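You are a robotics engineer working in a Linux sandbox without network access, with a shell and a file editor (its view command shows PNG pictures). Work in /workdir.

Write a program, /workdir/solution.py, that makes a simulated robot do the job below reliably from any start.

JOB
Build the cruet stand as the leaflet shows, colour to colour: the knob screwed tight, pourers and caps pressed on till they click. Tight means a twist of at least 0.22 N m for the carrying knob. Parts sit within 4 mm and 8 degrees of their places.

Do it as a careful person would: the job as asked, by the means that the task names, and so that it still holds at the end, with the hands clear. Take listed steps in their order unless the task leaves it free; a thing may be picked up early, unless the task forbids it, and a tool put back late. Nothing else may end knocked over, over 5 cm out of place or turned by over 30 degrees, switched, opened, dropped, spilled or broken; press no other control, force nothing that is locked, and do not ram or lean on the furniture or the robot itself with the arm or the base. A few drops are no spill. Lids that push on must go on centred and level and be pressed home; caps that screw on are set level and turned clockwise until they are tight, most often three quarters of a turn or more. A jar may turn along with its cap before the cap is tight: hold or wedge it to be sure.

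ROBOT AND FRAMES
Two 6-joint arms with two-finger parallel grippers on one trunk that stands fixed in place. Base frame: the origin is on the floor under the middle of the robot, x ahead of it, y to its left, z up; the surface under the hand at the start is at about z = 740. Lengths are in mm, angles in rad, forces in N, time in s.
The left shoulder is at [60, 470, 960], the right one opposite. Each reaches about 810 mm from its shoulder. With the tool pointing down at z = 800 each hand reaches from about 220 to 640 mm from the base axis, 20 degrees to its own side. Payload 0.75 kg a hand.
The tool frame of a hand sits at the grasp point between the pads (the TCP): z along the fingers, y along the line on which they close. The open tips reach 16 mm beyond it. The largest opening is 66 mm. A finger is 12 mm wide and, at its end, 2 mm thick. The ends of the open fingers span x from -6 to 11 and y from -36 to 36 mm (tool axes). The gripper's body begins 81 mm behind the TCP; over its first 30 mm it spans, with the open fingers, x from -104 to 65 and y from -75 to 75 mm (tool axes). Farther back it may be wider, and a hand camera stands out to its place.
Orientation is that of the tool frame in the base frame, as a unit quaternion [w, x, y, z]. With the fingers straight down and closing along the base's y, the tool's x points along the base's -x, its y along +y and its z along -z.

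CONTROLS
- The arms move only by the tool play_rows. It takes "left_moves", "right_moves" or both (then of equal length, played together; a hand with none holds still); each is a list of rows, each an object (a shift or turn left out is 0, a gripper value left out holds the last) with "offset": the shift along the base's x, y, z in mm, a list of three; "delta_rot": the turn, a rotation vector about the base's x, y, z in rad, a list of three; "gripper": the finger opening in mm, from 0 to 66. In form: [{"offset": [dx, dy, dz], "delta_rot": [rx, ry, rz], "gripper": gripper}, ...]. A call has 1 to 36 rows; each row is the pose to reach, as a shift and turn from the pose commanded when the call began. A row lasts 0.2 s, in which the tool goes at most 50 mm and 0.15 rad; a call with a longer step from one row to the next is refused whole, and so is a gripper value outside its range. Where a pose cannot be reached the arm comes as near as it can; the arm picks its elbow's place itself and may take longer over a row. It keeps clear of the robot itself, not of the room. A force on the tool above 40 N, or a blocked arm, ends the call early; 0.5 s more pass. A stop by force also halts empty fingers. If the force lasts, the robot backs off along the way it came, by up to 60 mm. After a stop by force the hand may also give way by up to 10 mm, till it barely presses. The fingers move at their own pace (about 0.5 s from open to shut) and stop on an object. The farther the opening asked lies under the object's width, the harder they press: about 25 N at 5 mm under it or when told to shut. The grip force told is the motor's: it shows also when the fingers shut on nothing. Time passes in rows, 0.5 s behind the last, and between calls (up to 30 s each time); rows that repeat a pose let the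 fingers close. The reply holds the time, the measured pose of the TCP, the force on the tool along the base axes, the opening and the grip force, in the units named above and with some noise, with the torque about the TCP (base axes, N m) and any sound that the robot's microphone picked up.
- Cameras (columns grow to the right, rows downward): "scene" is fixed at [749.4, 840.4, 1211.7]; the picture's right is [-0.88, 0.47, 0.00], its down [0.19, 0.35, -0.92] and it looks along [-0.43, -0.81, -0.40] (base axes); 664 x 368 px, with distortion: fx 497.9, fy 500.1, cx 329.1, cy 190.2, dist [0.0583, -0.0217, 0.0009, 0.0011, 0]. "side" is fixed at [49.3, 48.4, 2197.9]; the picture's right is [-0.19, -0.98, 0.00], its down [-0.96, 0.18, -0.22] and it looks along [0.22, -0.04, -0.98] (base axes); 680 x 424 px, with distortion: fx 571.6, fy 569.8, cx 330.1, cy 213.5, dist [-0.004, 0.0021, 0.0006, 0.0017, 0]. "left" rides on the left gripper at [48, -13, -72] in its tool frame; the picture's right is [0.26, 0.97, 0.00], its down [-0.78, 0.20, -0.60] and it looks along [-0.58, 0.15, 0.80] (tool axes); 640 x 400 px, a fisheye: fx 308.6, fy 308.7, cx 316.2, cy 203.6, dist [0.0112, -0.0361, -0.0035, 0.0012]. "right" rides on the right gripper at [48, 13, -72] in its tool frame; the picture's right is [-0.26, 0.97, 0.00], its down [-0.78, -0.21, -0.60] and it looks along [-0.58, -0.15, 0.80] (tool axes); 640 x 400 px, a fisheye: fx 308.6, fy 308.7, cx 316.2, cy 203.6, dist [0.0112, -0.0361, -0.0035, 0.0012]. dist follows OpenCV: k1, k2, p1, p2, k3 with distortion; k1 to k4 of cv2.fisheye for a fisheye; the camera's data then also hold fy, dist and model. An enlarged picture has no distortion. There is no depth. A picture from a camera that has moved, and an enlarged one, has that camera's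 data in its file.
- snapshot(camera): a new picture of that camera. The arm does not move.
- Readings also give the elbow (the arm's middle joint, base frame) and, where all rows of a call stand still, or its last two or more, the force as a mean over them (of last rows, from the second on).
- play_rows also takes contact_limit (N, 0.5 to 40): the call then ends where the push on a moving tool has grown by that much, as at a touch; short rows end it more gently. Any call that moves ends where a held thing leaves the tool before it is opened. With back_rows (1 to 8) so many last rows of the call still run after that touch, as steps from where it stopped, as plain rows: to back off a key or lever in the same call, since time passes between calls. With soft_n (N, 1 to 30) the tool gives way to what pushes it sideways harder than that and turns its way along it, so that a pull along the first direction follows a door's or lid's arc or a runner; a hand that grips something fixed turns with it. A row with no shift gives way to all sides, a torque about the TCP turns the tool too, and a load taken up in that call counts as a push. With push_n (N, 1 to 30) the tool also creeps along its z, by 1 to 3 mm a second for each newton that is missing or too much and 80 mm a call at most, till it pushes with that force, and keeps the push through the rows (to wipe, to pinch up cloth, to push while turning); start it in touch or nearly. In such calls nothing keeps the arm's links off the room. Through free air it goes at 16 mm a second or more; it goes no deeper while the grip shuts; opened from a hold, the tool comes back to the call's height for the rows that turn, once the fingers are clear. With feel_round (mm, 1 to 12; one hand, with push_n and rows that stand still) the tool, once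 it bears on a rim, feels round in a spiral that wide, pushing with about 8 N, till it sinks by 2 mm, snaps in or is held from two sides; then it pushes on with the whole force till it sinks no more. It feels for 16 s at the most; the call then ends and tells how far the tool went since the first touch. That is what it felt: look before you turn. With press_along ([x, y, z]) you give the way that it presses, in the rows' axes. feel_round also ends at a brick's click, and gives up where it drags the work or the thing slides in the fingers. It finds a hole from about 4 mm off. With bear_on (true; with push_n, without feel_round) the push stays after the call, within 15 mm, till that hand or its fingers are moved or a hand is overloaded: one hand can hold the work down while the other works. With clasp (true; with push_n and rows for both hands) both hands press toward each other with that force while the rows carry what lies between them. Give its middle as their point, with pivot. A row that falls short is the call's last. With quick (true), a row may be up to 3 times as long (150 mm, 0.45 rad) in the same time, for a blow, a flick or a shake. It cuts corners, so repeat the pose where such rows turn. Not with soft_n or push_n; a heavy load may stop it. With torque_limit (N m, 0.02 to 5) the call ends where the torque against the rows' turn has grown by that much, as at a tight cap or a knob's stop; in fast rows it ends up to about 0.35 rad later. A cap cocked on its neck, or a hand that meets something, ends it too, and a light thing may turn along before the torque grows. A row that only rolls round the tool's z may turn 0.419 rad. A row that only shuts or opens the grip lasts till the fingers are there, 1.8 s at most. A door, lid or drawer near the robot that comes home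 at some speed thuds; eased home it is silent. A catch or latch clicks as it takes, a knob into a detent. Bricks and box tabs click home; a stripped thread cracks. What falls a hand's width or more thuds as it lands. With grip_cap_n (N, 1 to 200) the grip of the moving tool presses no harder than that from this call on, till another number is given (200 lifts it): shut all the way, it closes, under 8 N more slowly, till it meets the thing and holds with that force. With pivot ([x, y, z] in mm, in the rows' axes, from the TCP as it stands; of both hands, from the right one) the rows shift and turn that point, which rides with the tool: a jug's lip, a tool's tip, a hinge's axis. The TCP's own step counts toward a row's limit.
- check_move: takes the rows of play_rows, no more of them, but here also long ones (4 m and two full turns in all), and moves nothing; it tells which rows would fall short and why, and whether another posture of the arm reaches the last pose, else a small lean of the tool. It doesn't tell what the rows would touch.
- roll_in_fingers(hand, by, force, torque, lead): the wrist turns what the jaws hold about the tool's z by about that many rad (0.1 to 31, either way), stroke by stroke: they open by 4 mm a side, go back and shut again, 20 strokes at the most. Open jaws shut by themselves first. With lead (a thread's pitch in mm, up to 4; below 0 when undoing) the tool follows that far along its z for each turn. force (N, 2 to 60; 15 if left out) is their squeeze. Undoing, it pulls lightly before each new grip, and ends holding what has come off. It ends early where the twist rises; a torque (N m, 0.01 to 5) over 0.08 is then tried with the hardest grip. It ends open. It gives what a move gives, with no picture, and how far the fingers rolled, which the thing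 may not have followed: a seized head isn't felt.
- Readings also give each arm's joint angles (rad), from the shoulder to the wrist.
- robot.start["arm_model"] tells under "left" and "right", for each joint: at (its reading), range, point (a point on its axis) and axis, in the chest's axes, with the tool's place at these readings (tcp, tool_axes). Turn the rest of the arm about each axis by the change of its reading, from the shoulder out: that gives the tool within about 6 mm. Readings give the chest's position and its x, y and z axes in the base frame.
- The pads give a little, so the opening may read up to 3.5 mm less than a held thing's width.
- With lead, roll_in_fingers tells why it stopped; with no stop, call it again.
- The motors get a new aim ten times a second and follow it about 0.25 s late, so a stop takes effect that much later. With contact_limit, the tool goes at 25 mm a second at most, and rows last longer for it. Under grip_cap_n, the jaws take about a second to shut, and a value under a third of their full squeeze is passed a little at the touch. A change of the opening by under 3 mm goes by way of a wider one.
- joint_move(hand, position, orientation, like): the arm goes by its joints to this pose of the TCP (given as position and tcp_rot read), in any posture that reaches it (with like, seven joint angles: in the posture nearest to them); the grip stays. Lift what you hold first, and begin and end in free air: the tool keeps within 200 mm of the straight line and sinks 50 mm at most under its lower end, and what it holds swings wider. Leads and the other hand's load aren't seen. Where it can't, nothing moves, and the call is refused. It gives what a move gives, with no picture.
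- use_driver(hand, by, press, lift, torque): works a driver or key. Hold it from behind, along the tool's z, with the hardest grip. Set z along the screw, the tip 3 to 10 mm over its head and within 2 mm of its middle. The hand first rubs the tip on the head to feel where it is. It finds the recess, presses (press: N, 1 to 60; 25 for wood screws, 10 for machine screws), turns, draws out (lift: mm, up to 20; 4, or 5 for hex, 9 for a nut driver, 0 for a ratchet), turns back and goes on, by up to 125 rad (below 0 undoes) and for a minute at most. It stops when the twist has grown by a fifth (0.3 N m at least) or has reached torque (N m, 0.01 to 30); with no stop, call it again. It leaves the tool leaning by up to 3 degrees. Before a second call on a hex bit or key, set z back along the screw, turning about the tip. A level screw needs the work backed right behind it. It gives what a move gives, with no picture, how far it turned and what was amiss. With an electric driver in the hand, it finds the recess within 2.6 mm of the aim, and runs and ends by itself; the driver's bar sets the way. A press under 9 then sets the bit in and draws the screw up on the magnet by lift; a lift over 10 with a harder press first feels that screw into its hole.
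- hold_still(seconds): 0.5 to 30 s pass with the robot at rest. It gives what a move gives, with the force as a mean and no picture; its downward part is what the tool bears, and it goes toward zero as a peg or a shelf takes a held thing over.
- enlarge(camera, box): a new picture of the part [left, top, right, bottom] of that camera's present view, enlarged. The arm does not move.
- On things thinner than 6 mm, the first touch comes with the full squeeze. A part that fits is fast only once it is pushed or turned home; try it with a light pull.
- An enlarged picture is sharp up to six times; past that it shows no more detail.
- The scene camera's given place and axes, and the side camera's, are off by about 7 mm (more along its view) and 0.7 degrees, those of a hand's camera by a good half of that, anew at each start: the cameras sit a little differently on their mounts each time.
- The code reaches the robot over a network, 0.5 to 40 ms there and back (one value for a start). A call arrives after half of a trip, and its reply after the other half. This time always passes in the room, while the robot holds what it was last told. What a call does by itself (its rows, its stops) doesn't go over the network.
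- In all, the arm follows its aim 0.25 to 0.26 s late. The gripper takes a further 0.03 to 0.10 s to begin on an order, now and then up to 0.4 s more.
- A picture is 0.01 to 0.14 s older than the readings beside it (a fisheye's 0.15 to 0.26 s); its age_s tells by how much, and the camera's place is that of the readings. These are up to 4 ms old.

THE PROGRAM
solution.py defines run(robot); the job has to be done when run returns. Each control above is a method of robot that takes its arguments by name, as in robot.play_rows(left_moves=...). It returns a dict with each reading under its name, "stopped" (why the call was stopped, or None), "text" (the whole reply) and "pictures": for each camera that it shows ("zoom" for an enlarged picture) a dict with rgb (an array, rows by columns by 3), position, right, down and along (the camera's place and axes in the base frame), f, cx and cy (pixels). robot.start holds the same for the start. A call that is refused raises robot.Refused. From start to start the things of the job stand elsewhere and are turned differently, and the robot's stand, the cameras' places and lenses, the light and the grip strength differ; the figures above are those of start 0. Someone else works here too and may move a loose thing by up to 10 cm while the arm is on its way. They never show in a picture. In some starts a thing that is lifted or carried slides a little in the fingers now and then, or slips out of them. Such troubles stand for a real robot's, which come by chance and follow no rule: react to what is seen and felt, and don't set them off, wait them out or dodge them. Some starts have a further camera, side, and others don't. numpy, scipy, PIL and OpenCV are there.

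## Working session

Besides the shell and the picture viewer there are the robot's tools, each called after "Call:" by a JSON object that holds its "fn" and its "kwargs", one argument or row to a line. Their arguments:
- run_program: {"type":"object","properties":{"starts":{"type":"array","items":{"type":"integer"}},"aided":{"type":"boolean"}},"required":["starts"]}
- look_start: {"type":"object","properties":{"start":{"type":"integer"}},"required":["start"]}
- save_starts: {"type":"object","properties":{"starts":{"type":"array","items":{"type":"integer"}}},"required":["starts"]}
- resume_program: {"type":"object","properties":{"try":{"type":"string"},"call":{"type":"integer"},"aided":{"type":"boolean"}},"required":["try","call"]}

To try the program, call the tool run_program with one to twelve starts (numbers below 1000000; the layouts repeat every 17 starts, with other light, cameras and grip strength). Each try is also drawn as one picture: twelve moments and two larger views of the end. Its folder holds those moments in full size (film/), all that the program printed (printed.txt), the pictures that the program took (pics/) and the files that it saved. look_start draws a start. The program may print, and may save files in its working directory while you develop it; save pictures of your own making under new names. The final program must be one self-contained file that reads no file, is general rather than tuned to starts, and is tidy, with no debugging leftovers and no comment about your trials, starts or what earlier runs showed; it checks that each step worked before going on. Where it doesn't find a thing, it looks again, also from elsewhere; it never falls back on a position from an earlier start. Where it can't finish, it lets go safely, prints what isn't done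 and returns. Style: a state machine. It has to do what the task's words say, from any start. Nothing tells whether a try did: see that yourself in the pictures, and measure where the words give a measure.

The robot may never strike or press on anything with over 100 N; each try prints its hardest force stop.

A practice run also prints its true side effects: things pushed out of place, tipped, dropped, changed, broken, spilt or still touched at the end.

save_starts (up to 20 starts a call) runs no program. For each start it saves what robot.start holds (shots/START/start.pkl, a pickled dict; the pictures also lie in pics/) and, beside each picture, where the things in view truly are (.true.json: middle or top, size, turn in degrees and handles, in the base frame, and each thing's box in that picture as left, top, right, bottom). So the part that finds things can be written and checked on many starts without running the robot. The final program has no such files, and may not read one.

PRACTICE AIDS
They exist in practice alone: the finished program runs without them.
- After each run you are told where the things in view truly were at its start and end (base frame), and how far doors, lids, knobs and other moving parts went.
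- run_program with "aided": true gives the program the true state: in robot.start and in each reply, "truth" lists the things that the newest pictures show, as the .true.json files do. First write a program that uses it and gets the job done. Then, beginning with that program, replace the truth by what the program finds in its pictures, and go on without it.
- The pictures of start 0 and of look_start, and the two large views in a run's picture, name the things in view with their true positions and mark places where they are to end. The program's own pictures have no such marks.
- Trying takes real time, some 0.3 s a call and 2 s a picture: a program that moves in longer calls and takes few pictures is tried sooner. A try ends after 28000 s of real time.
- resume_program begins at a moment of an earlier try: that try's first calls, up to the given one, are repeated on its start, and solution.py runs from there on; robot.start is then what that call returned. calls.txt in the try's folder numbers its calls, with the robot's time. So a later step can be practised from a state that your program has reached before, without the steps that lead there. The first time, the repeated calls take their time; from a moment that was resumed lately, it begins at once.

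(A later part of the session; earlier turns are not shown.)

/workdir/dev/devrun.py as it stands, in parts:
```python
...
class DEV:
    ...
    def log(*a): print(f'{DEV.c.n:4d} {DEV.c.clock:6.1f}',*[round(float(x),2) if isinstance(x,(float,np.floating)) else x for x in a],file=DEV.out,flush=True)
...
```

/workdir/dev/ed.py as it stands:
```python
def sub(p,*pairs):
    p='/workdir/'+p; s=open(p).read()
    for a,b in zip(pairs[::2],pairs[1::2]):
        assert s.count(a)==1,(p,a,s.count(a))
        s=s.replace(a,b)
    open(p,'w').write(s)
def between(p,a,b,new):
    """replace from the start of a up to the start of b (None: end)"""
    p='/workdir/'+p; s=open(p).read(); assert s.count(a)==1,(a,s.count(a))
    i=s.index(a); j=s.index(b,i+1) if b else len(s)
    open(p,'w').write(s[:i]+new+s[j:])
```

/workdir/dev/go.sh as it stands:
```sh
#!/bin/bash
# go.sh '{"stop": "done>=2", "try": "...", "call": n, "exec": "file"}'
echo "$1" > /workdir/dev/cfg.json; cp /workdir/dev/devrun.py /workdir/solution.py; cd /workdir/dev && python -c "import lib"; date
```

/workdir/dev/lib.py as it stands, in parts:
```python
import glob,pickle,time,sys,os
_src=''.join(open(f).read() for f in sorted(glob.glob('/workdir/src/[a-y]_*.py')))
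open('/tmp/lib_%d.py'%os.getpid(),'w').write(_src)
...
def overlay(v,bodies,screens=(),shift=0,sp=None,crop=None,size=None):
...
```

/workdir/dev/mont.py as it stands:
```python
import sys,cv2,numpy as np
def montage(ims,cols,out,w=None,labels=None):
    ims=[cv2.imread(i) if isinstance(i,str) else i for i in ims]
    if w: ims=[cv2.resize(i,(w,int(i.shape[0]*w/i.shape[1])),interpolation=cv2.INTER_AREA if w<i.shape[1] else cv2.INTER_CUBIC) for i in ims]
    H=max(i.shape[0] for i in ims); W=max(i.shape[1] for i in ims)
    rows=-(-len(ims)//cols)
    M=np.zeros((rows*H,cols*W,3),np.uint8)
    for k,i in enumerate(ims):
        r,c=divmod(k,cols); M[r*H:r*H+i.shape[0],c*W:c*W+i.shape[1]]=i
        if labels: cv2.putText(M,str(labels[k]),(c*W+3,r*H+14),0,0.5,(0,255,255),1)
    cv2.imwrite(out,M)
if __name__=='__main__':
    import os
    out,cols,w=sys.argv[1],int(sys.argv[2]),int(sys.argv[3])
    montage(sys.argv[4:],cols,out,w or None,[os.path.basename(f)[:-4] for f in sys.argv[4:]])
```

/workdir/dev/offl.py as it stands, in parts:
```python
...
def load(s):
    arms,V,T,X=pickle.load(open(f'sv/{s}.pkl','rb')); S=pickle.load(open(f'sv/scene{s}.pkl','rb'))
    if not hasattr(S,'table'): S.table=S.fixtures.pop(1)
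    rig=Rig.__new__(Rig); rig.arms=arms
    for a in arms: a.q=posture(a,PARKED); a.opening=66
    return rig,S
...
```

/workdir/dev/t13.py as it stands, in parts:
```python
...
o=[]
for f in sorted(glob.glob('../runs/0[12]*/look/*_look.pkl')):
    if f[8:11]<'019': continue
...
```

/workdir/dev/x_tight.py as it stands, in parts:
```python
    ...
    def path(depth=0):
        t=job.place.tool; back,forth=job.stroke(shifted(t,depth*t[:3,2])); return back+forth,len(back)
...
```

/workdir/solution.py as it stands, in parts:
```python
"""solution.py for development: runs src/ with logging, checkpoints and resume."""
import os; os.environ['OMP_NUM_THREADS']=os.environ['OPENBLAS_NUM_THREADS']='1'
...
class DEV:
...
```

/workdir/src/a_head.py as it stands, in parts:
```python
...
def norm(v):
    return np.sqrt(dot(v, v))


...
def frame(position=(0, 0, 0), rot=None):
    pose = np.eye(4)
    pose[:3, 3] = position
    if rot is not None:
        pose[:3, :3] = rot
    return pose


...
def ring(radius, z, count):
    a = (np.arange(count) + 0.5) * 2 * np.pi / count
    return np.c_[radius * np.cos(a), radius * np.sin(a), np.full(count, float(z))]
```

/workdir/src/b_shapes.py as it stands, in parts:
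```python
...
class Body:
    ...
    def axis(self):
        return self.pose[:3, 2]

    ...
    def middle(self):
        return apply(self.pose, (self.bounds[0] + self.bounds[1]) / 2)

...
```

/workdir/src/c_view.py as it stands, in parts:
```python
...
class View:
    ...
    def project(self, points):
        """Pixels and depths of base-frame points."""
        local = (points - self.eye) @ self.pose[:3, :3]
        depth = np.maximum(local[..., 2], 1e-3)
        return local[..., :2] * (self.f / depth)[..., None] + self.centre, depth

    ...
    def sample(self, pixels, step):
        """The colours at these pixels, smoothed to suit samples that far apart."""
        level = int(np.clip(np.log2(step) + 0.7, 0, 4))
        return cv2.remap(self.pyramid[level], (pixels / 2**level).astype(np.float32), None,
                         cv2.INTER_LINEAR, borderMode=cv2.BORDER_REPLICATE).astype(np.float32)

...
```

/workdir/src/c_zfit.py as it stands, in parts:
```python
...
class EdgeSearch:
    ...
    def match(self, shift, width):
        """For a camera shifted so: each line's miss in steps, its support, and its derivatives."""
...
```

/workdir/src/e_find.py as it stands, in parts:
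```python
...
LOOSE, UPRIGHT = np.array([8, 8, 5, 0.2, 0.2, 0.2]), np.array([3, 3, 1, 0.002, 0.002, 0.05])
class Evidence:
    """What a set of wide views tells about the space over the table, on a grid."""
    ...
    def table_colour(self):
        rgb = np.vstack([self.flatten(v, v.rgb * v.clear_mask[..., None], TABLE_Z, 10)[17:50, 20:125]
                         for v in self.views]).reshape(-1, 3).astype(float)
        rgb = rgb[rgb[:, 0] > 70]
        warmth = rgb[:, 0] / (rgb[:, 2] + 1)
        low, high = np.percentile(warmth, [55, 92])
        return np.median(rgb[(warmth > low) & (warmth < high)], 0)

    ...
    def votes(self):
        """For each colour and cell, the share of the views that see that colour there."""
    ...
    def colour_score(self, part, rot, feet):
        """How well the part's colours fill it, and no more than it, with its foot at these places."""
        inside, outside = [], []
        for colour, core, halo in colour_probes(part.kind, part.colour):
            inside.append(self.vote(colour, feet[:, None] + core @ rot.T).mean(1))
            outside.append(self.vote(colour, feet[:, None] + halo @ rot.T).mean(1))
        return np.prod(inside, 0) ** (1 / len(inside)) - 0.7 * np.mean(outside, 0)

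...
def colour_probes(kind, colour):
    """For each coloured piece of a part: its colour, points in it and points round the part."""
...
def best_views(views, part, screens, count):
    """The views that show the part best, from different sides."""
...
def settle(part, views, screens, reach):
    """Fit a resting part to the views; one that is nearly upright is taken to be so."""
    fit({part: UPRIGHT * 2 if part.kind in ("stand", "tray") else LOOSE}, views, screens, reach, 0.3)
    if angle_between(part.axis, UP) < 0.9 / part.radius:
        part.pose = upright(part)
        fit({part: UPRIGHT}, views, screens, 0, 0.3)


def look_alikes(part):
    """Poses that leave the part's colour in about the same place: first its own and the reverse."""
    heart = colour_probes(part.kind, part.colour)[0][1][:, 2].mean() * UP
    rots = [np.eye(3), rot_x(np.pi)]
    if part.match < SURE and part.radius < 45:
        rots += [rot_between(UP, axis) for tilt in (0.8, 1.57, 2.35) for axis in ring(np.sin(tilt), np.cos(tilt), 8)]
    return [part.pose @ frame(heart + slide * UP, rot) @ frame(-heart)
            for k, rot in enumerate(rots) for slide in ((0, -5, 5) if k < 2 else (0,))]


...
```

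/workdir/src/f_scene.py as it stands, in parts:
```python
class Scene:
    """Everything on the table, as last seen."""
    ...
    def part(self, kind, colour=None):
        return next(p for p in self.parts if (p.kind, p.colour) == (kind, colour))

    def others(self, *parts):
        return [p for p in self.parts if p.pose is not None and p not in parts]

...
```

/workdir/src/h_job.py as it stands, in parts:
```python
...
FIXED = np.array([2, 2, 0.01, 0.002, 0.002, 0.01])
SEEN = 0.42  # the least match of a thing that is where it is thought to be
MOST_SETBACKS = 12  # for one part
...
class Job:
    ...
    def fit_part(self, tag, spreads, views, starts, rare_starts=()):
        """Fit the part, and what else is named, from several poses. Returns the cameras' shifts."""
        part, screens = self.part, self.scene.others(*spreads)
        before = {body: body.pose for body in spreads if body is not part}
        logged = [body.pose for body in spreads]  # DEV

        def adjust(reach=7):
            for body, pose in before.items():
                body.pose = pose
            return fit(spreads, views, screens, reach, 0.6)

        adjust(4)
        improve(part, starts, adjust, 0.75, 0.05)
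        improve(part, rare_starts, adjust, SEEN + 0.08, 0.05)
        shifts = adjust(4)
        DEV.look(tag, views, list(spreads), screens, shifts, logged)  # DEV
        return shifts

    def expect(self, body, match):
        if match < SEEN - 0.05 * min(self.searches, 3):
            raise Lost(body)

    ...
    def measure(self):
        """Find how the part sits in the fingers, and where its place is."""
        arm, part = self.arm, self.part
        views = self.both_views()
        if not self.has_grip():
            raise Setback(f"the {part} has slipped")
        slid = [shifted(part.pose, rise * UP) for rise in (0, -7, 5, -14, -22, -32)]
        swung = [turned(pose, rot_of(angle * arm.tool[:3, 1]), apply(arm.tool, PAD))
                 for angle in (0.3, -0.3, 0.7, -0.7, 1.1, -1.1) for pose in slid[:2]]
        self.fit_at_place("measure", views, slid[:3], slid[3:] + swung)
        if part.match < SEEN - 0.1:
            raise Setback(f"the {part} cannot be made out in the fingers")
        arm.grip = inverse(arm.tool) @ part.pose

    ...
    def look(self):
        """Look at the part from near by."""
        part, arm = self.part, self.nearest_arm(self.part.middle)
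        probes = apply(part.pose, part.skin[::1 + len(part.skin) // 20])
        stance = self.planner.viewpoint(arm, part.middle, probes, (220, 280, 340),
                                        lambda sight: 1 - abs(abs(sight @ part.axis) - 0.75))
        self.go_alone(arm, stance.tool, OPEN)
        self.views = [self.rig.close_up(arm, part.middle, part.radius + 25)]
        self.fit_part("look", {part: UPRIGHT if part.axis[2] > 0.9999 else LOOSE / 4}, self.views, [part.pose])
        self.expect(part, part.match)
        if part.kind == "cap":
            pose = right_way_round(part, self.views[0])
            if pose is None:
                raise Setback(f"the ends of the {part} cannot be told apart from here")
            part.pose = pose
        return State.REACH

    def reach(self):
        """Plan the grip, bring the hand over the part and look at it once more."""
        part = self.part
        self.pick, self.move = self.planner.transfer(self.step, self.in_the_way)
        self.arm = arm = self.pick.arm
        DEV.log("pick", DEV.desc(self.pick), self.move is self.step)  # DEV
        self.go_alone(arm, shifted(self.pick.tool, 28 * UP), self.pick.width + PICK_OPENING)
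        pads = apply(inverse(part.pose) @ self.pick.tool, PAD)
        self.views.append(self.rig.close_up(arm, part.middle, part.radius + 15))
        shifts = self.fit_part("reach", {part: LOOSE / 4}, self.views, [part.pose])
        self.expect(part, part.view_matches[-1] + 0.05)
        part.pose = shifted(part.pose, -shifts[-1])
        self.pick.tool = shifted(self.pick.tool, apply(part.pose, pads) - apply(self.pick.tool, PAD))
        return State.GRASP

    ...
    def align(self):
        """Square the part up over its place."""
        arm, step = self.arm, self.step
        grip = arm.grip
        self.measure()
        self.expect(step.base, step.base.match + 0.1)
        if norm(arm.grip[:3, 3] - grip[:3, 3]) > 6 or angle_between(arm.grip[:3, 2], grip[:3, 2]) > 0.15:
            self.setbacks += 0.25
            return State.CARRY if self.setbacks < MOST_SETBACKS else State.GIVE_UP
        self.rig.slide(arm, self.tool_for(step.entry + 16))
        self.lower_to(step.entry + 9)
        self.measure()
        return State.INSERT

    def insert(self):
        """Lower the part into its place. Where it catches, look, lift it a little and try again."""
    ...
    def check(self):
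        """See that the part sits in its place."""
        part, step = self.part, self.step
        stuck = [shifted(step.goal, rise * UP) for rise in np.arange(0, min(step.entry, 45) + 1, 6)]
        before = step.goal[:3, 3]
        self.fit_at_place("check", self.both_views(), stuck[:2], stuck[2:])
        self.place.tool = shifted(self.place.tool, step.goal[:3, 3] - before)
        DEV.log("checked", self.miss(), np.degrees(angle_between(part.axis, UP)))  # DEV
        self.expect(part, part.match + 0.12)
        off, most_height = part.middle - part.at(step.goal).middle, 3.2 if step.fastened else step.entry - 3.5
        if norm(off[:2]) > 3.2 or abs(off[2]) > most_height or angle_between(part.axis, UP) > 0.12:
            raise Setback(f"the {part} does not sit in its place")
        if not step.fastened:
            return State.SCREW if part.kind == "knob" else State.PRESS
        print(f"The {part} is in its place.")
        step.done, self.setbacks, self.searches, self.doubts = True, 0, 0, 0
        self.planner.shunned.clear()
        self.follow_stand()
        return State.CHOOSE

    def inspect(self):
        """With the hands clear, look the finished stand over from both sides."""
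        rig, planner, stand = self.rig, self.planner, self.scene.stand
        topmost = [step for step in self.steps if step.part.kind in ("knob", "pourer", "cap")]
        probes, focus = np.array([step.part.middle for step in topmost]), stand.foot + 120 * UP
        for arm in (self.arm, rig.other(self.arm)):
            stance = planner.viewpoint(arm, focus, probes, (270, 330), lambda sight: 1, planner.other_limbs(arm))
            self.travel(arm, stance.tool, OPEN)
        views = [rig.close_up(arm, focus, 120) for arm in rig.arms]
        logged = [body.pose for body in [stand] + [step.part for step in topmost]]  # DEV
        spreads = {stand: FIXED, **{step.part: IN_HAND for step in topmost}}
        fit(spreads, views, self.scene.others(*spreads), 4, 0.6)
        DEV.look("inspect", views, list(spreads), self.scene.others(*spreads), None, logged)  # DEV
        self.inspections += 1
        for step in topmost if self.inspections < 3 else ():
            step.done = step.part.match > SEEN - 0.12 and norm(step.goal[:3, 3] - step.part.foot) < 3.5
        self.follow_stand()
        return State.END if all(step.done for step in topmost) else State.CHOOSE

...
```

View /workdir/dev/a.png

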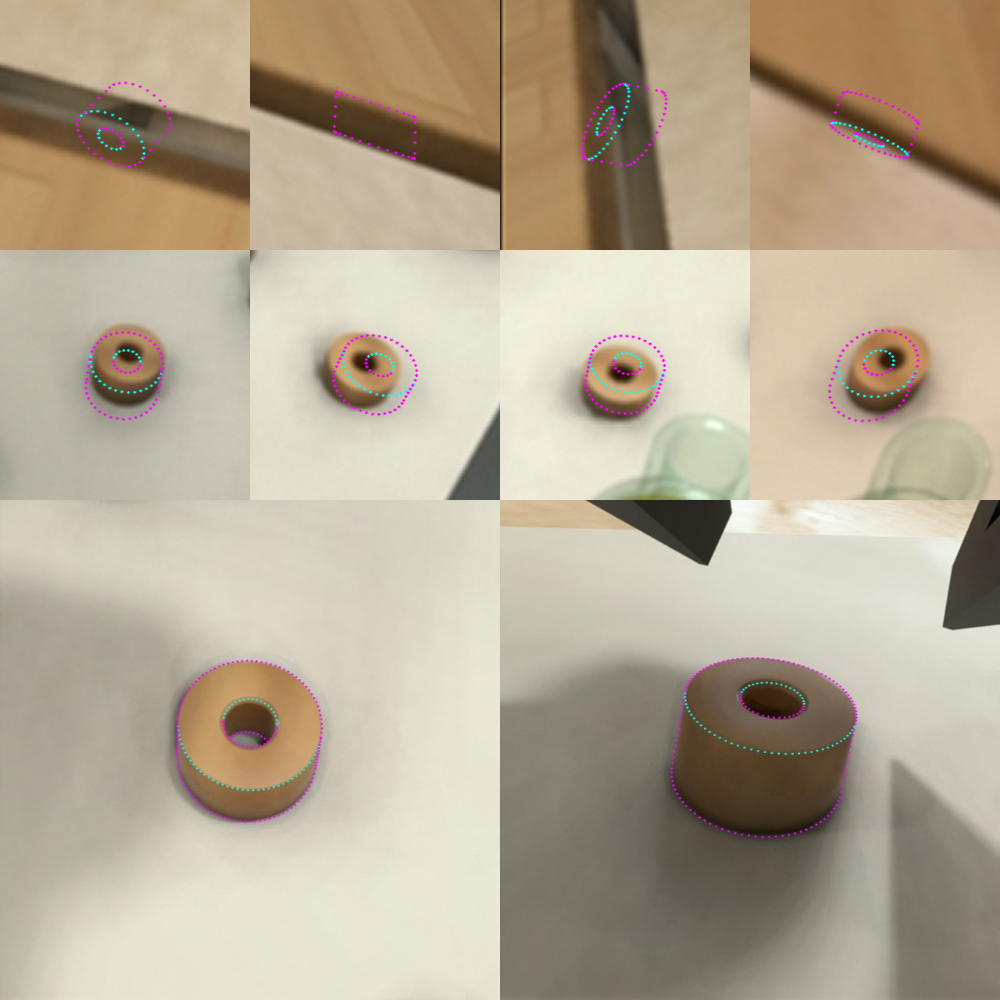

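```bash
cd /workdir; sed -n 1,176p src/e_find.py
```

```text
# --------------------------------------------------------------------------- finding things

# The tilts, in degrees, at which a part can come to rest.
RESTING_TILTS = {"stand": [0], "cruet": [0, 90], "column": [0, 90], "knob": [0, 83, 180],
                 "pourer": [0, 55, 70, 90, 110], "collar": [0, 28, 90], "washer": [0], "cap": [0, 90]}
SURE = 0.6  # a match that needs no second thought
LOOSE, UPRIGHT = np.array([8, 8, 5, 0.2, 0.2, 0.2]), np.array([3, 3, 1, 0.002, 0.002, 0.05])


class Evidence:
    """What a set of wide views tells about the space over the table, on a grid."""

    CORNER = np.array([150.0, -740.0, TABLE_Z + 2])
    EXTENT = np.array([720, 1440, 100])
    CELL, FINE = 4.0, 2.0

    def __init__(self, views):
        self.views = views

    def flatten(self, view, image, z, cell):
        """The picture thrown onto a level plane; rows run along x, columns along y."""
        scale = len(image) / len(view.rgb)
        lens = np.r_[np.c_[np.eye(2) * view.f, view.centre] * scale, [UP]]
        plane = np.c_[[0, cell, 0], [cell, 0, 0], np.r_[self.CORNER[:2], z] - view.eye]
        return cv2.warpPerspective(image, lens @ view.pose[:3, :3].T @ plane,
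                                   (self.EXTENT[1::-1] / cell).astype(int),
                                   flags=cv2.INTER_LINEAR | cv2.WARP_INVERSE_MAP)

    def table_colour(self):
        rgb = np.vstack([self.flatten(v, v.rgb * v.clear_mask[..., None], TABLE_Z, 10)[17:50, 20:125]
                         for v in self.views]).reshape(-1, 3).astype(float)
        rgb = rgb[rgb[:, 0] > 70]
        warmth = rgb[:, 0] / (rgb[:, 2] + 1)
        low, high = np.percentile(warmth, [55, 92])
        return np.median(rgb[(warmth > low) & (warmth < high)], 0)

    @cached_property
    def votes(self):
        """For each colour and cell, the share of the views that see that colour there."""
        shape = (self.EXTENT / self.CELL).astype(int)
        total = np.zeros((shape[2], 3, *shape[:2], 3), np.float32)
        for view in self.views:
            rgb = view.pyramid[1] * view.arm.gain.astype(np.float32)
            layers = np.dstack(likeness(rgb, *TINTS) + [np.ones_like(rgb[..., 0])])
            layers = (layers * 255).astype(np.uint8) * view.clear_mask[::2, ::2, None]
            for k, image in enumerate(np.dsplit(layers, 3)):
                image = image.copy()
                for level, z in zip(total, self.CORNER[2] + self.CELL * np.arange(shape[2])):
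                    cv2.accumulate(self.flatten(view, image, z, self.CELL), level[k])
        total = total.transpose(1, 4, 2, 3, 0).reshape(9, *shape)
        return dict(zip(TINTS, total[:-1] / (total[-1] + 100)))

    def strokes(self, z):
        """The edges that the views agree on at a height; a complex number holds twice their angle."""
        total, count = 0, 1
        for view in self.views:
            grey = np.log(view.rgb.mean(2, dtype=np.float32) + 15)
            flat = self.flatten(view, grey, z, self.FINE)
            seen = cv2.erode(self.flatten(view, view.clear_mask, z, self.FINE), np.ones((5, 5)))
            slope = (cv2.Sobel(flat, -1, 0, 1) + 1j * cv2.Sobel(flat, -1, 1, 0)) ** 2
            total, count = total + seen * slope / (abs(slope) + 0.1), count + seen
        return total / count

    def flat_places(self, part, z, yaws):
        """For each fine cell, the best match of the part's outline from above, and its yaw."""
        points, tangents = [np.vstack(rows) for rows in list(zip(
            *[piece.edges(1e5 * UP, self.FINE) for piece in part.pieces if piece.weight == 1]))[:2]]
        spectrum, scores = fft.fft2(self.strokes(z)), []
        for yaw in yaws:
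            stencil = np.zeros_like(spectrum)
            cells = np.round(-points @ rot_z(yaw).T / self.FINE).astype(int)
            np.add.at(stencil, (cells[:, 0], cells[:, 1]),
                      -((tangents[:, 0] - 1j * tangents[:, 1]) * np.exp(-1j * yaw)) ** 2)
            scores.append(fft.ifft2(spectrum * fft.fft2(stencil)).real / len(points))
        return np.max(scores, 0), yaws[np.argmax(scores, 0)]

    def flat_poses(self, part, foot_z, top, yaws, count, apart):
        scores, best_yaw = self.flat_places(part, foot_z + top, yaws)
        for _ in range(count):
            cell = np.unravel_index(scores.argmax(), scores.shape)
            yield scores[cell], frame(np.r_[self.CORNER[:2] + np.multiply(cell, self.FINE), foot_z],
                                      rot_z(best_yaw[cell]))
            cv2.circle(scores, (int(cell[1]), int(cell[0])), int(apart / self.FINE), -1, -1)

    def table_edges(self):
        """The x of the table's near edge and the y of its right edge."""
        strokes = self.strokes(TABLE_Z).real
        near = ndimage.maximum_filter1d(strokes[15:100, 100:620], 5, 0).sum(1).argmax() + 15
        right = ndimage.maximum_filter1d(-strokes[80:, :115], 3, 1).sum(0).argmax()
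        return self.CORNER[:2] + np.array([near, right]) * self.FINE

    def vote(self, colour, points):
        cells = ((points - self.CORNER) / self.CELL + 0.5).astype(np.int32)
        volume = self.votes[colour]
        return volume.take(np.ravel_multi_index(np.moveaxis(cells, -1, 0), volume.shape, "clip"))

    def colour_score(self, part, rot, feet):
        """How well the part's colours fill it, and no more than it, with its foot at these places."""
        inside, outside = [], []
        for colour, core, halo in colour_probes(part.kind, part.colour):
            inside.append(self.vote(colour, feet[:, None] + core @ rot.T).mean(1))
            outside.append(self.vote(colour, feet[:, None] + halo @ rot.T).mean(1))
        return np.prod(inside, 0) ** (1 / len(inside)) - 0.7 * np.mean(outside, 0)

    def coloured_poses(self, part, ground, count):
        """The likeliest resting poses of a part; ground(places) is the height that bears it."""
        colour, core, _ = colour_probes(part.kind, part.colour)[-1]
        width = max(1, round(np.ptp(core[:, 0]) / self.CELL / 2))
        peaks = ndimage.uniform_filter(self.votes[colour], (width, width, 1)).max(2)
        spots = self.CORNER + self.CELL * np.c_[np.argwhere(peaks >= 0), np.zeros(peaks.size)]
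        spots = spots[np.argsort(-peaks.ravel())[:4000]]
        spots[:, 2] = ground(spots)
        spots = spots[np.isfinite(spots[:, 2])][:400]
        found = []
        for tilt in np.radians(RESTING_TILTS[part.kind]):
            turns = 48 if part.kind == "stand" else 16 if 0 < tilt < 3 else 1
            for rot in [rot_z(k * 2 * np.pi / turns) @ rot_y(tilt) for k in range(turns)]:
                feet = spots - np.r_[(rot @ core.mean(0))[:2], (part.skin @ rot[2]).min()]
                scores = self.colour_score(part, rot, feet) + 0.04 * (tilt == 0)
                found += [(scores[k], frame(feet[k], rot), spots[k]) for k in np.argsort(-scores)[:120]]
        found.sort(key=lambda entry: -entry[0])
        chosen = []
        for score, pose, spot in found:
            if all(norm(at - spot) > 11 or other[:3, 2] @ pose[:3, 2] < 0.8 for _, other, at in chosen):
                chosen.append((score, pose, spot))
            if len(chosen) == count or score < found[0][0] - 0.25:
                break
        return [entry[:2] for entry in chosen]

    def explain(self, part):
        """Take a found part's colours out of the votes."""
        reach = np.array([-1, 1])[:, None] * (part.radius + 10)
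        low, high = np.clip((part.middle + reach - self.CORNER) / self.CELL, 0, self.EXTENT / self.CELL)
        cells = np.mgrid[tuple(map(slice, low.astype(int), high.astype(int)))].reshape(3, -1)
        local = apply(inverse(part.pose), self.CORNER + cells.T * self.CELL)
        for piece in part.pieces:
            distance = piece.distance(local)
            for colour, volume in self.votes.items():
                volume[tuple(cells[:, distance < (5 if colour == piece.colour else 0)])] = 0


@lru_cache(maxsize=None)
def colour_probes(kind, colour):
    """For each coloured piece of a part: its colour, points in it and points round the part."""
    part, probes = Part(kind, colour), []
    rng = np.random.default_rng(0)
    for piece in part.pieces:
        if piece.colour in TINTS:
            points = rng.uniform(piece.low - 10, piece.high + 10, (30000, 3))
            if kind == "cruet":  # the middle of its band is a white label
                points = points[abs(points[:, 2] - 44) > 18]
            clear = np.min([other.distance(points) for other in part.pieces], 0)
            probes.append((piece.colour, points[piece.distance(points) < 0.1][:60],
                           points[(clear > 5) & (clear < 10)][:60]))
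    return probes


def best_views(views, part, screens, count):
    """The views that show the part best, from different sides."""
    probes = apply(part.pose, part.skin[:: 1 + len(part.skin) // 20])
    worth = []
    for view in views:
        pixels = view.project(probes)[0].astype(np.float32)
        seen = cv2.remap(view.clear_mask, pixels[None], None, cv2.INTER_NEAREST)[0] > 0
        for screen in screens:
            if seen.any() and screen.may_hide(part, view.eye):
                seen &= ~screen.hides(probes, view.eye)
        worth.append(seen.mean() ** 2 * view.f / norm(part.middle - view.eye))
    worth, chosen = np.array(worth), []
    sights = unit(np.array([view.eye for view in views]) - part.middle)
    while len(chosen) < count and worth.max() > 0.05:
        chosen.append(views[worth.argmax()])
        worth *= np.minimum(1, norm(sights - sights[worth.argmax()]) / 0.7)
    return chosen
```

```bash
cd /workdir; python - <<'EOF'
import re,glob,collections
D=collections.defaultdict(list)
for f in sorted(glob.glob('runs/01[789]*/log.txt')+glob.glob('runs/02*/log.txt')):
    for l in open(f):
        m=re.match(r' *(\d+) +\S+ (look|reach|check|measure|stand) \| (?:\w+ )?(\w+) m([\d./]+)',l)
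        if m:
            v=[float(x) for x in m[4].split('/')]; D[m[2]].append((v[-1] if m[2]=='reach' else v[0],m[3],f[5:8]+'_'+f[14:17],m[1]))
for k,d in D.items(): print(k,len(d),*[f'{a}:{b}:{c}:{n}' for a,b,c,n in sorted(d)[:12]])
EOF
```

```text
look 239 0.07:collar:022_252:356 0.49:cruet:018_205:167 0.5:cap:022_252:853 0.51:cruet:019_240:223 0.52:cap:022_251:754 0.53:cruet:018_205:91 0.54:cap:022_250:845 0.54:cruet:019_240:182 0.55:column:019_240:294 0.55:cruet:018_205:129 0.56:cap:021_248:1300 0.56:cruet:022_252:217
reach 238 0.03:cap:020_241:881 0.03:collar:021_247:355 0.34:collar:022_252:450 0.39:collar:018_205:311 0.39:cruet:019_240:226 0.42:cap:020_243:858 0.44:cruet:022_252:94 0.45:cruet:019_240:185 0.47:cap:020_241:793 0.47:cruet:022_252:220 0.48:cap:022_251:757 0.5:cap:019_238:830
stand 345 0.08:stand:021_248:748 0.09:stand:021_247:820 0.14:stand:021_246:711 0.46:stand:019_240:645 0.61:stand:021_248:1381 0.62:stand:019_240:358 0.62:stand:020_242:435 0.62:stand:020_242:456 0.62:stand:020_242:472 0.63:stand:020_241:475 0.63:stand:020_242:391 0.63:stand:020_242:873
measure 779 0.27:cruet:018_213:112 0.28:cap:018_222:402 0.28:cruet:018_213:124 0.36:cap:018_222:341 0.37:pourer:018_230:216 0.39:cruet:018_205:107 0.39:cruet:018_222:107 0.4:cruet:022_252:108 0.4:pourer:018_222:218 0.41:cruet:018_230:107 0.41:pourer:022_251:607 0.42:guard:018_205:299
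check 239 0.37:column:020_243:302 0.37:column:020_243:309 0.48:cruet:020_244:130 0.49:cruet:019_240:290 0.5:cruet:019_240:219 0.5:cruet:020_242:171 0.5:cruet:020_243:176 0.5:cruet:022_251:128 0.51:cruet:021_246:135 0.51:cruet:021_248:194 0.52:column:021_246:298 0.52:cruet:022_252:257
```

```bash
cd /workdir; python - <<'EOF'
import sys; sys.path.insert(0,'/workdir/dev')
from ed import *
sub('src/h_job.py','SEEN = 0.42  #','SEEN = 0.3  #','SEEN + 0.08, 0.05','0.5, 0.05','SEEN - 0.05 * min(self.searches, 3)','SEEN - 0.03 * min(self.searches, 3)',
'part.match < SEEN - 0.1:','part.match < SEEN:','part.view_matches[-1] + 0.05','part.view_matches[-1]','step.base.match + 0.1','step.base.match',
'part.match + 0.12','part.match','SEEN - 0.12','SEEN')
sub('src/e_find.py','''        peaks = ndimage.uniform_filter(self.votes[colour], (width, width, 1)).max(2)
        spots = self.CORNER + self.CELL * np.c_[np.argwhere(peaks >= 0), np.zeros(peaks.size)]
''','''        near, around = [ndimage.uniform_filter(self.votes[colour], (w, w, 1)) for w in (width, 3 * width + 4)]
        peaks = (near - around).max(2)
        spots = self.CORNER + self.CELL * np.c_[np.argwhere(np.isfinite(peaks)), np.zeros(peaks.size)]
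''')
EOF
cd dev; cat t11.py | head -30; ls -la ../runs/01[789]*/survey*.pkl ../runs/02*/survey*.pkl | awk '{print $9}' | sed 's/..\/runs\///' | tr '\n' ' '; df -h /workdir | tail -1; cat > q.py <<'EOF'
from lib import *
f=sorted(glob.glob('../runs/022_start252/survey*.pkl'),key=os.path.getmtime)[0]; arms,V,T,X=pickle.load(open(f,'rb'))
t=time.time(); S=Scene(V,X); c=S.part('collar'); print(time.time()-t,S.right_edge,c.middle,c.dbg)
E=Evidence(V); print([E.colour_score(c,np.eye(3),np.array([[443+dx,196+dy,747.]]))[0].round(2) for dx in(-4,0,4) for dy in (-4,0,4)])
ims=[]
for v in best_views(V,c.at(frame([443,196,748])),[],12):
    p=v.project(np.array([441,198,759.])+ring(9,0,8))[0]; rgb=np.median(v.sample(p[None],1)[0],0)*v.arm.gain; L=np.log(rgb+12); print(v.arm.name,rgb.round(),(L[:2]-L[1:]).round(2))
EOF
python q.py | sed 's/array//g;s/np.float..//g'
```

```text
from lib import *
T_=[]
for a in sys.argv[1:]:
    s,k,c=a.split(',')
    arms,V,T,X=pickle.load(open(f'sv/{s}.pkl','rb')); S=pickle.load(open(f'sv/scene{s}.pkl','rb')); p=S.part(k,c or None)
    T_.append(np.hstack([overlay(v,[p],S.others(p),crop=(p.middle,p.radius*1.4),size=260) for v in best_views(V,p,S.others(p),5)]))
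cv2.imwrite('a.png',np.vstack(T_))
017_start205/survey88.pkl 017_start213/survey88.pkl 017_start222/survey88.pkl 017_start230/survey88.pkl 018_start205/survey88.pkl 018_start213/survey88.pkl 018_start222/survey88.pkl 018_start230/survey88.pkl 019_start238/survey88.pkl 019_start239/survey88.pkl 019_start240/survey88.pkl 020_start241/survey88.pkl 020_start241/survey968.pkl 020_start242/survey88.pkl 020_start243/survey88.pkl 020_start244/survey88.pkl 021_start245/survey88.pkl 021_start246/survey799.pkl 021_start246/survey88.pkl 021_start247/survey442.pkl 021_start247/survey88.pkl 021_start247/survey908.pkl 021_start248/survey836.pkl 021_start248/survey88.pkl 022_start249/survey88.pkl 022_start250/survey88.pkl 022_start251/survey88.pkl 022_start252/survey444.pkl 022_start252/survey88.pkl /dev/vda        252G   18G   64G  22% /
16.35977864265442 -666.0 [446.83 199.48 753.67] [(0.48, 0.8, ([447., 199., 754.]), 1.0)]
[(0.33), (0.38), (0.37), (0.38), (0.48), (0.48), (0.36), (0.48), (0.48)]
left [130.  93.  63.] [0.3  0.34]
left [180. 136.  91.] [0.26 0.36]
left [193. 147. 100.] [0.26 0.35]
right [178. 131.  85.] [0.28 0.39]
left [108.  77.  48.] [0.29 0.39]
right [80. 42. 33.] [0.54 0.17]
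left [191. 146. 101.] [0.25 0.34]
right [142. 103.  65.] [0.29 0.4 ]
right [150. 118.  80.] [0.22 0.34]
left [177. 133.  92.] [0.26 0.33]
```

```bash
cd /workdir/dev; cat > t14.py <<'EOF'
"""re-run the survey on saved views; report differences from the saved scene"""
from lib import *
for a in sys.argv[1:]:
    if a.isdigit():
        arms,V,T,X=pickle.load(open(f'sv/{a}.pkl','rb')); old=pickle.load(open(f'sv/scene{a}.pkl','rb'))
        for x in arms: x.gain=TABLE_COLOUR/Evidence([v for v in V if v.arm is x]).table_colour()
    else:
        arms,V,T,X=pickle.load(open(a+'/survey88.pkl','rb')); old=pickle.load(open(a+'/ck/88.pkl','rb')).scene
    t=time.time(); S=Scene(V,X); o=[]
    for p,q in zip(S.parts,old.parts):
        if p.pose is None or q.pose is None: o.append(f'{p} new {p.pose is not None} old {q.pose is not None}')
        elif norm(p.middle-q.middle)>4 or p.axis@q.axis<.95 or p.match<.45: o.append(f'{p} {p.middle.round()} {p.axis.round(1)} m{p.match:.2f} was {q.middle.round()} {q.axis.round(1)} m{q.match:.2f}')
    print(a[-3:],f'{time.time()-t:.0f}s',*o,sep=' | ',flush=True)
    if a.isdigit(): pickle.dump(S,open(f'sv/new{a}.pkl','wb'))
EOF
cat > build.py <<'EOF'
"""src/*.py -> solution.py"""
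import glob,re
text=''.join(l for f in sorted(glob.glob('/workdir/src/[a-y]_*.py')) for l in open(f) if not l.rstrip().endswith('# DEV'))
text=re.sub(r'\n{4,}','\n\n\n',text).rstrip()+'\n'
assert 'DEV' not in text and 'dbg' not in text
compile(text,'solution.py','exec'); open('/workdir/solution.py','w').write(text)
print(text.count('\n'),'lines; too long:',[i+1 for i,l in enumerate(text.split('\n')) if len(l)>120])
EOF
export OMP_NUM_THREADS=1 OPENBLAS_NUM_THREADS=1; time ((seq 170 186; ls -d ../runs/01[89]* ../runs/02*) | xargs -P 2 -n 3 python t14.py 2>&1)
```

```text
170 | 17s
173 | 19s
171 | 13s
174 | 26s
172 | 21s
175 | 12s
176 | 21s
179 | 14s
180 | 19s
177 | 36s | green cruet [395. 407. 763.] [-0.1 -1.   0. ] m0.54 was [398. 445. 763.] [ 0.1  1.  -0. ] m0.56
181 | 24s
178 | 17s
182 | 20s | collar [443.  61. 752.] [-0.  -0.5  0.8] m0.78 was [443.  61. 752.] [ 0.   0.5 -0.8] m0.73
185 | 24s
183 | 19s | collar [626. 389. 752.] [0.6 0.  0.8] m0.84 was [626. 389. 752.] [-0.6 -0.  -0.8] m0.85
186 | 16s
184 | 24s
205 | 22s
213 | 18s
238 | 18s
222 | 19s
239 | 14s
230 | 15s
240 | 30s
241 | 17s
244 | 19s
242 | 31s
243 | 17s
245 | 32s
247 | 15s
246 | 16s
248 | 21s
250 | 20s
251 | 17s
249 | 24s
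252 | 21s | collar [447. 199. 754.] [-0. -0.  1.] m0.80 was [817. 542. 743.] [-0.   0.6  0.8] m0.49
real	6m18.452s
user	11m44.634s
sys	0m17.850s
```

```bash
cd /workdir/dev; cat > q.py <<'EOF'
from lib import *
arms,V,T,X=pickle.load(open(f'sv/177.pkl','rb')); old=pickle.load(open(f'sv/scene177.pkl','rb')); new=pickle.load(open(f'sv/new177.pkl','rb'))
for x in arms: x.gain=TABLE_COLOUR/Evidence([v for v in V if v.arm is x]).table_colour()
print([t for t in (T.values() if isinstance(T,dict) else T) if 'olive' in t['name']]); print(new.part('cruet','green').dbg[:8])
p=old.part('cruet','green'); vs=best_views(V,p,old.others(p),4)
cv2.imwrite('a.png',np.vstack([np.hstack([overlay(v,[S.part('cruet','green')],crop=(p.middle,110),size=280) for v in vs]) for S in (old,new)]))
for s in (172,174,177,180,181,184,185):
    arms,V,T,X=pickle.load(open(f'sv/{s}.pkl','rb')); S=pickle.load(open(f'sv/scene{s}.pkl','rb'))
    for x in arms: x.gain=TABLE_COLOUR/Evidence([v for v in V if v.arm is x]).table_colour()
    for p in S.parts[1:5]:
        if p.axis[2]<.5:
            o=[]; p.match=1
            for pose in look_alikes(p):
                t=p.at(pose); settle(t,best_views(V,t,S.others(p),7),S.others(p),9); o.append(round(float(t.match),2))
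            print(s,p,o)
EOF
python q.py | sed 's/array//g;s/np.float..//g'
```

```text
[{'name': 'olive oil cruet', 'centre': [391.0, 453.0, 764.0], 'size': [48.0, 48.0, 125.0], 'yaw': 176.0, 'tilt': 90, 'foot_top_z': [736.0, 791.0]}]
[(0.42, 0.53, ([395., 407., 763.]), 0.01), (0.35, 0.26, ([387., 408., 765.]), -0.04), (0.27, 0.2, ([402., 403., 763.]), -0.0), (0.26, 0.21, ([386., 407., 762.]), -0.0), (0.23, 0.16, ([397., 404., 763.]), -0.07), (0.22, 0.26, ([395., 402., 763.]), -0.02), (0.28, 0.24, ([391., 398., 767.]), 0.06), (0.31, 0.3, ([401., 406., 763.]), 0.02)]
172 red cruet [0.69, 0.6, 0.69, 0.4, 0.5, 0.42]
172 green cruet [0.72, 0.72, 0.73, 0.32, 0.55, 0.31]
174 blue cruet [0.68, 0.68, 0.68, 0.36, 0.5, 0.34]
174 green cruet [0.73, 0.72, 0.73, 0.35, 0.55, 0.35]
177 yellow cruet [0.77, 0.75, 0.77, 0.41, 0.58, 0.41]
177 green cruet [0.73, 0.73, 0.73, 0.34, 0.53, 0.35]
180 red cruet [0.71, 0.71, 0.72, 0.43, 0.52, 0.41]
181 yellow cruet [0.72, 0.71, 0.71, 0.36, 0.53, 0.4]
184 yellow cruet [0.65, 0.65, 0.64, 0.34, 0.49, 0.35]
185 red cruet [0.65, 0.68, 0.65, 0.36, 0.44, 0.39]
```

View /workdir/dev/a.png

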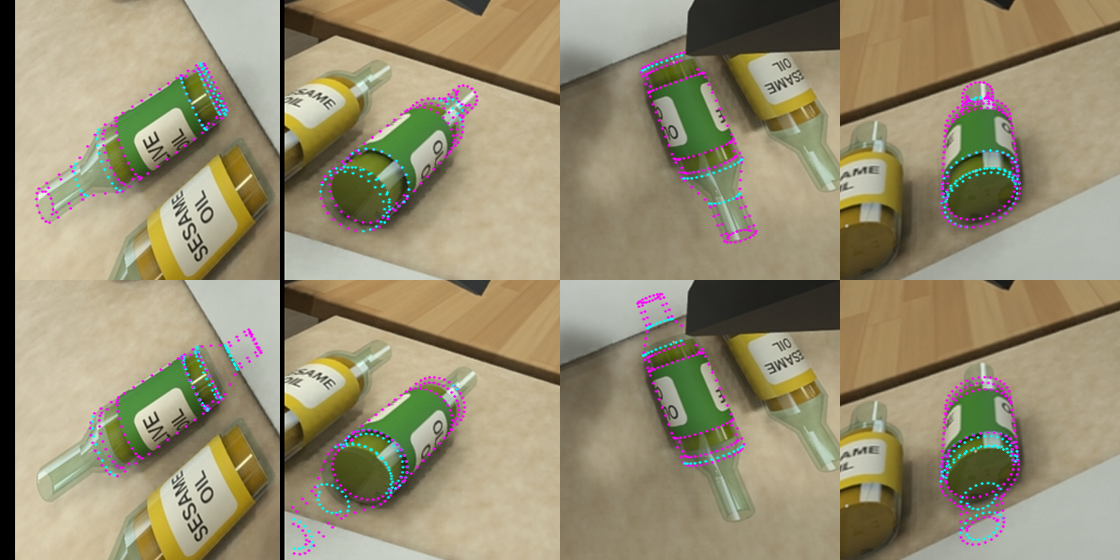

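```bash
cd /workdir/dev; cat > q.py <<'EOF'
from lib import *
arms,V,T,X=pickle.load(open(f'sv/177.pkl','rb')); old=pickle.load(open(f'sv/scene177.pkl','rb')); S=pickle.load(open(f'sv/new177.pkl','rb'))
for x in arms: x.gain=TABLE_COLOUR/Evidence([v for v in V if v.arm is x]).table_colour()
p=S.part('cruet','green'); o=old.part('cruet','green'); settle(o,best_views(V,o,S.others(p),7),S.others(p),9); print(o.middle,o.axis,o.match,colour_probes('cruet','green')[0][1][:,2].mean())
for pose in look_alikes(p):
    t=p.at(pose); m=t.middle; settle(t,best_views(V,t,S.others(p),7),S.others(p),9); print(m,t.middle,t.axis,round(t.match,2),end=' ');settle(t,best_views(V,t,S.others(p),7),S.others(p),9); print(round(t.match,2))
EOF
python q.py | sed 's/array//g;s/np.float..//g'
```

```text
[398.39 444.93 762.68] [ 0.08  1.   -0.  ] 0.7340364676822081 47.57677813252181
[395.26 407.39 762.62] [395.21 407.39 762.59] [-0.08 -1.    0.  ] 0.54 0.54
[395.65 412.37 762.58] [395.13 407.15 762.8 ] [-0.08 -1.    0.01] 0.53 0.54
[394.87 402.4  762.65] [395.24 407.37 762.68] [-0.08 -1.    0.01] 0.54 0.54
[397.6  437.14 762.42] [398.36 442.13 764.82] [ 0.08  1.   -0.01] 0.51 0.73
[397.99 442.13 762.39] [398.45 444.94 762.79] [ 0.08  1.   -0.  ] 0.68 0.68
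[397.21 432.16 762.45] [397.16 432.22 763.01] [0.08 1.   0.02] 0.33 0.33
```

```bash
cd /workdir; python - <<'EOF'
import sys; sys.path.insert(0,'/workdir/dev')
from ed import *
sub('src/e_find.py','''    return [part.pose @ frame(heart + slide * UP, rot) @ frame(-heart)
            for k, rot in enumerate(rots) for slide in ((0, -5, 5) if k < 2 else (0,))]
''','''    slides = (0, -5, 5) if part.radius < 45 else (0, -4, 4, -8, 8, -12, 12)
    return [part.pose @ frame(heart + slide * UP, rot) @ frame(-heart)
            for k, rot in enumerate(rots) for slide in (slides if k < 2 else (0,))]
''')
sub('src/h_job.py','''        self.fit_part("look", {part: UPRIGHT if part.axis[2] > 0.9999 else LOOSE / 4}, self.views, [part.pose])
''','''        starts = look_alikes(part) if part.kind == "cruet" and part.axis[2] < 0.5 else [part.pose]
        self.fit_part("look", {part: UPRIGHT if part.axis[2] > 0.9999 else LOOSE / 4}, self.views, starts)
''')
EOF
cd dev; python t14.py 177; for s in 182 183; do cp sv/new$s.pkl sv/scene$s.pkl; done; cd ..; python dev/build.py; cp solution.py /tmp/sol1.py; dev/go.sh '{}'
```

```text
177 | 41s
2446 lines; too long: [2425]
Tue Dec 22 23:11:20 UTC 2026
```

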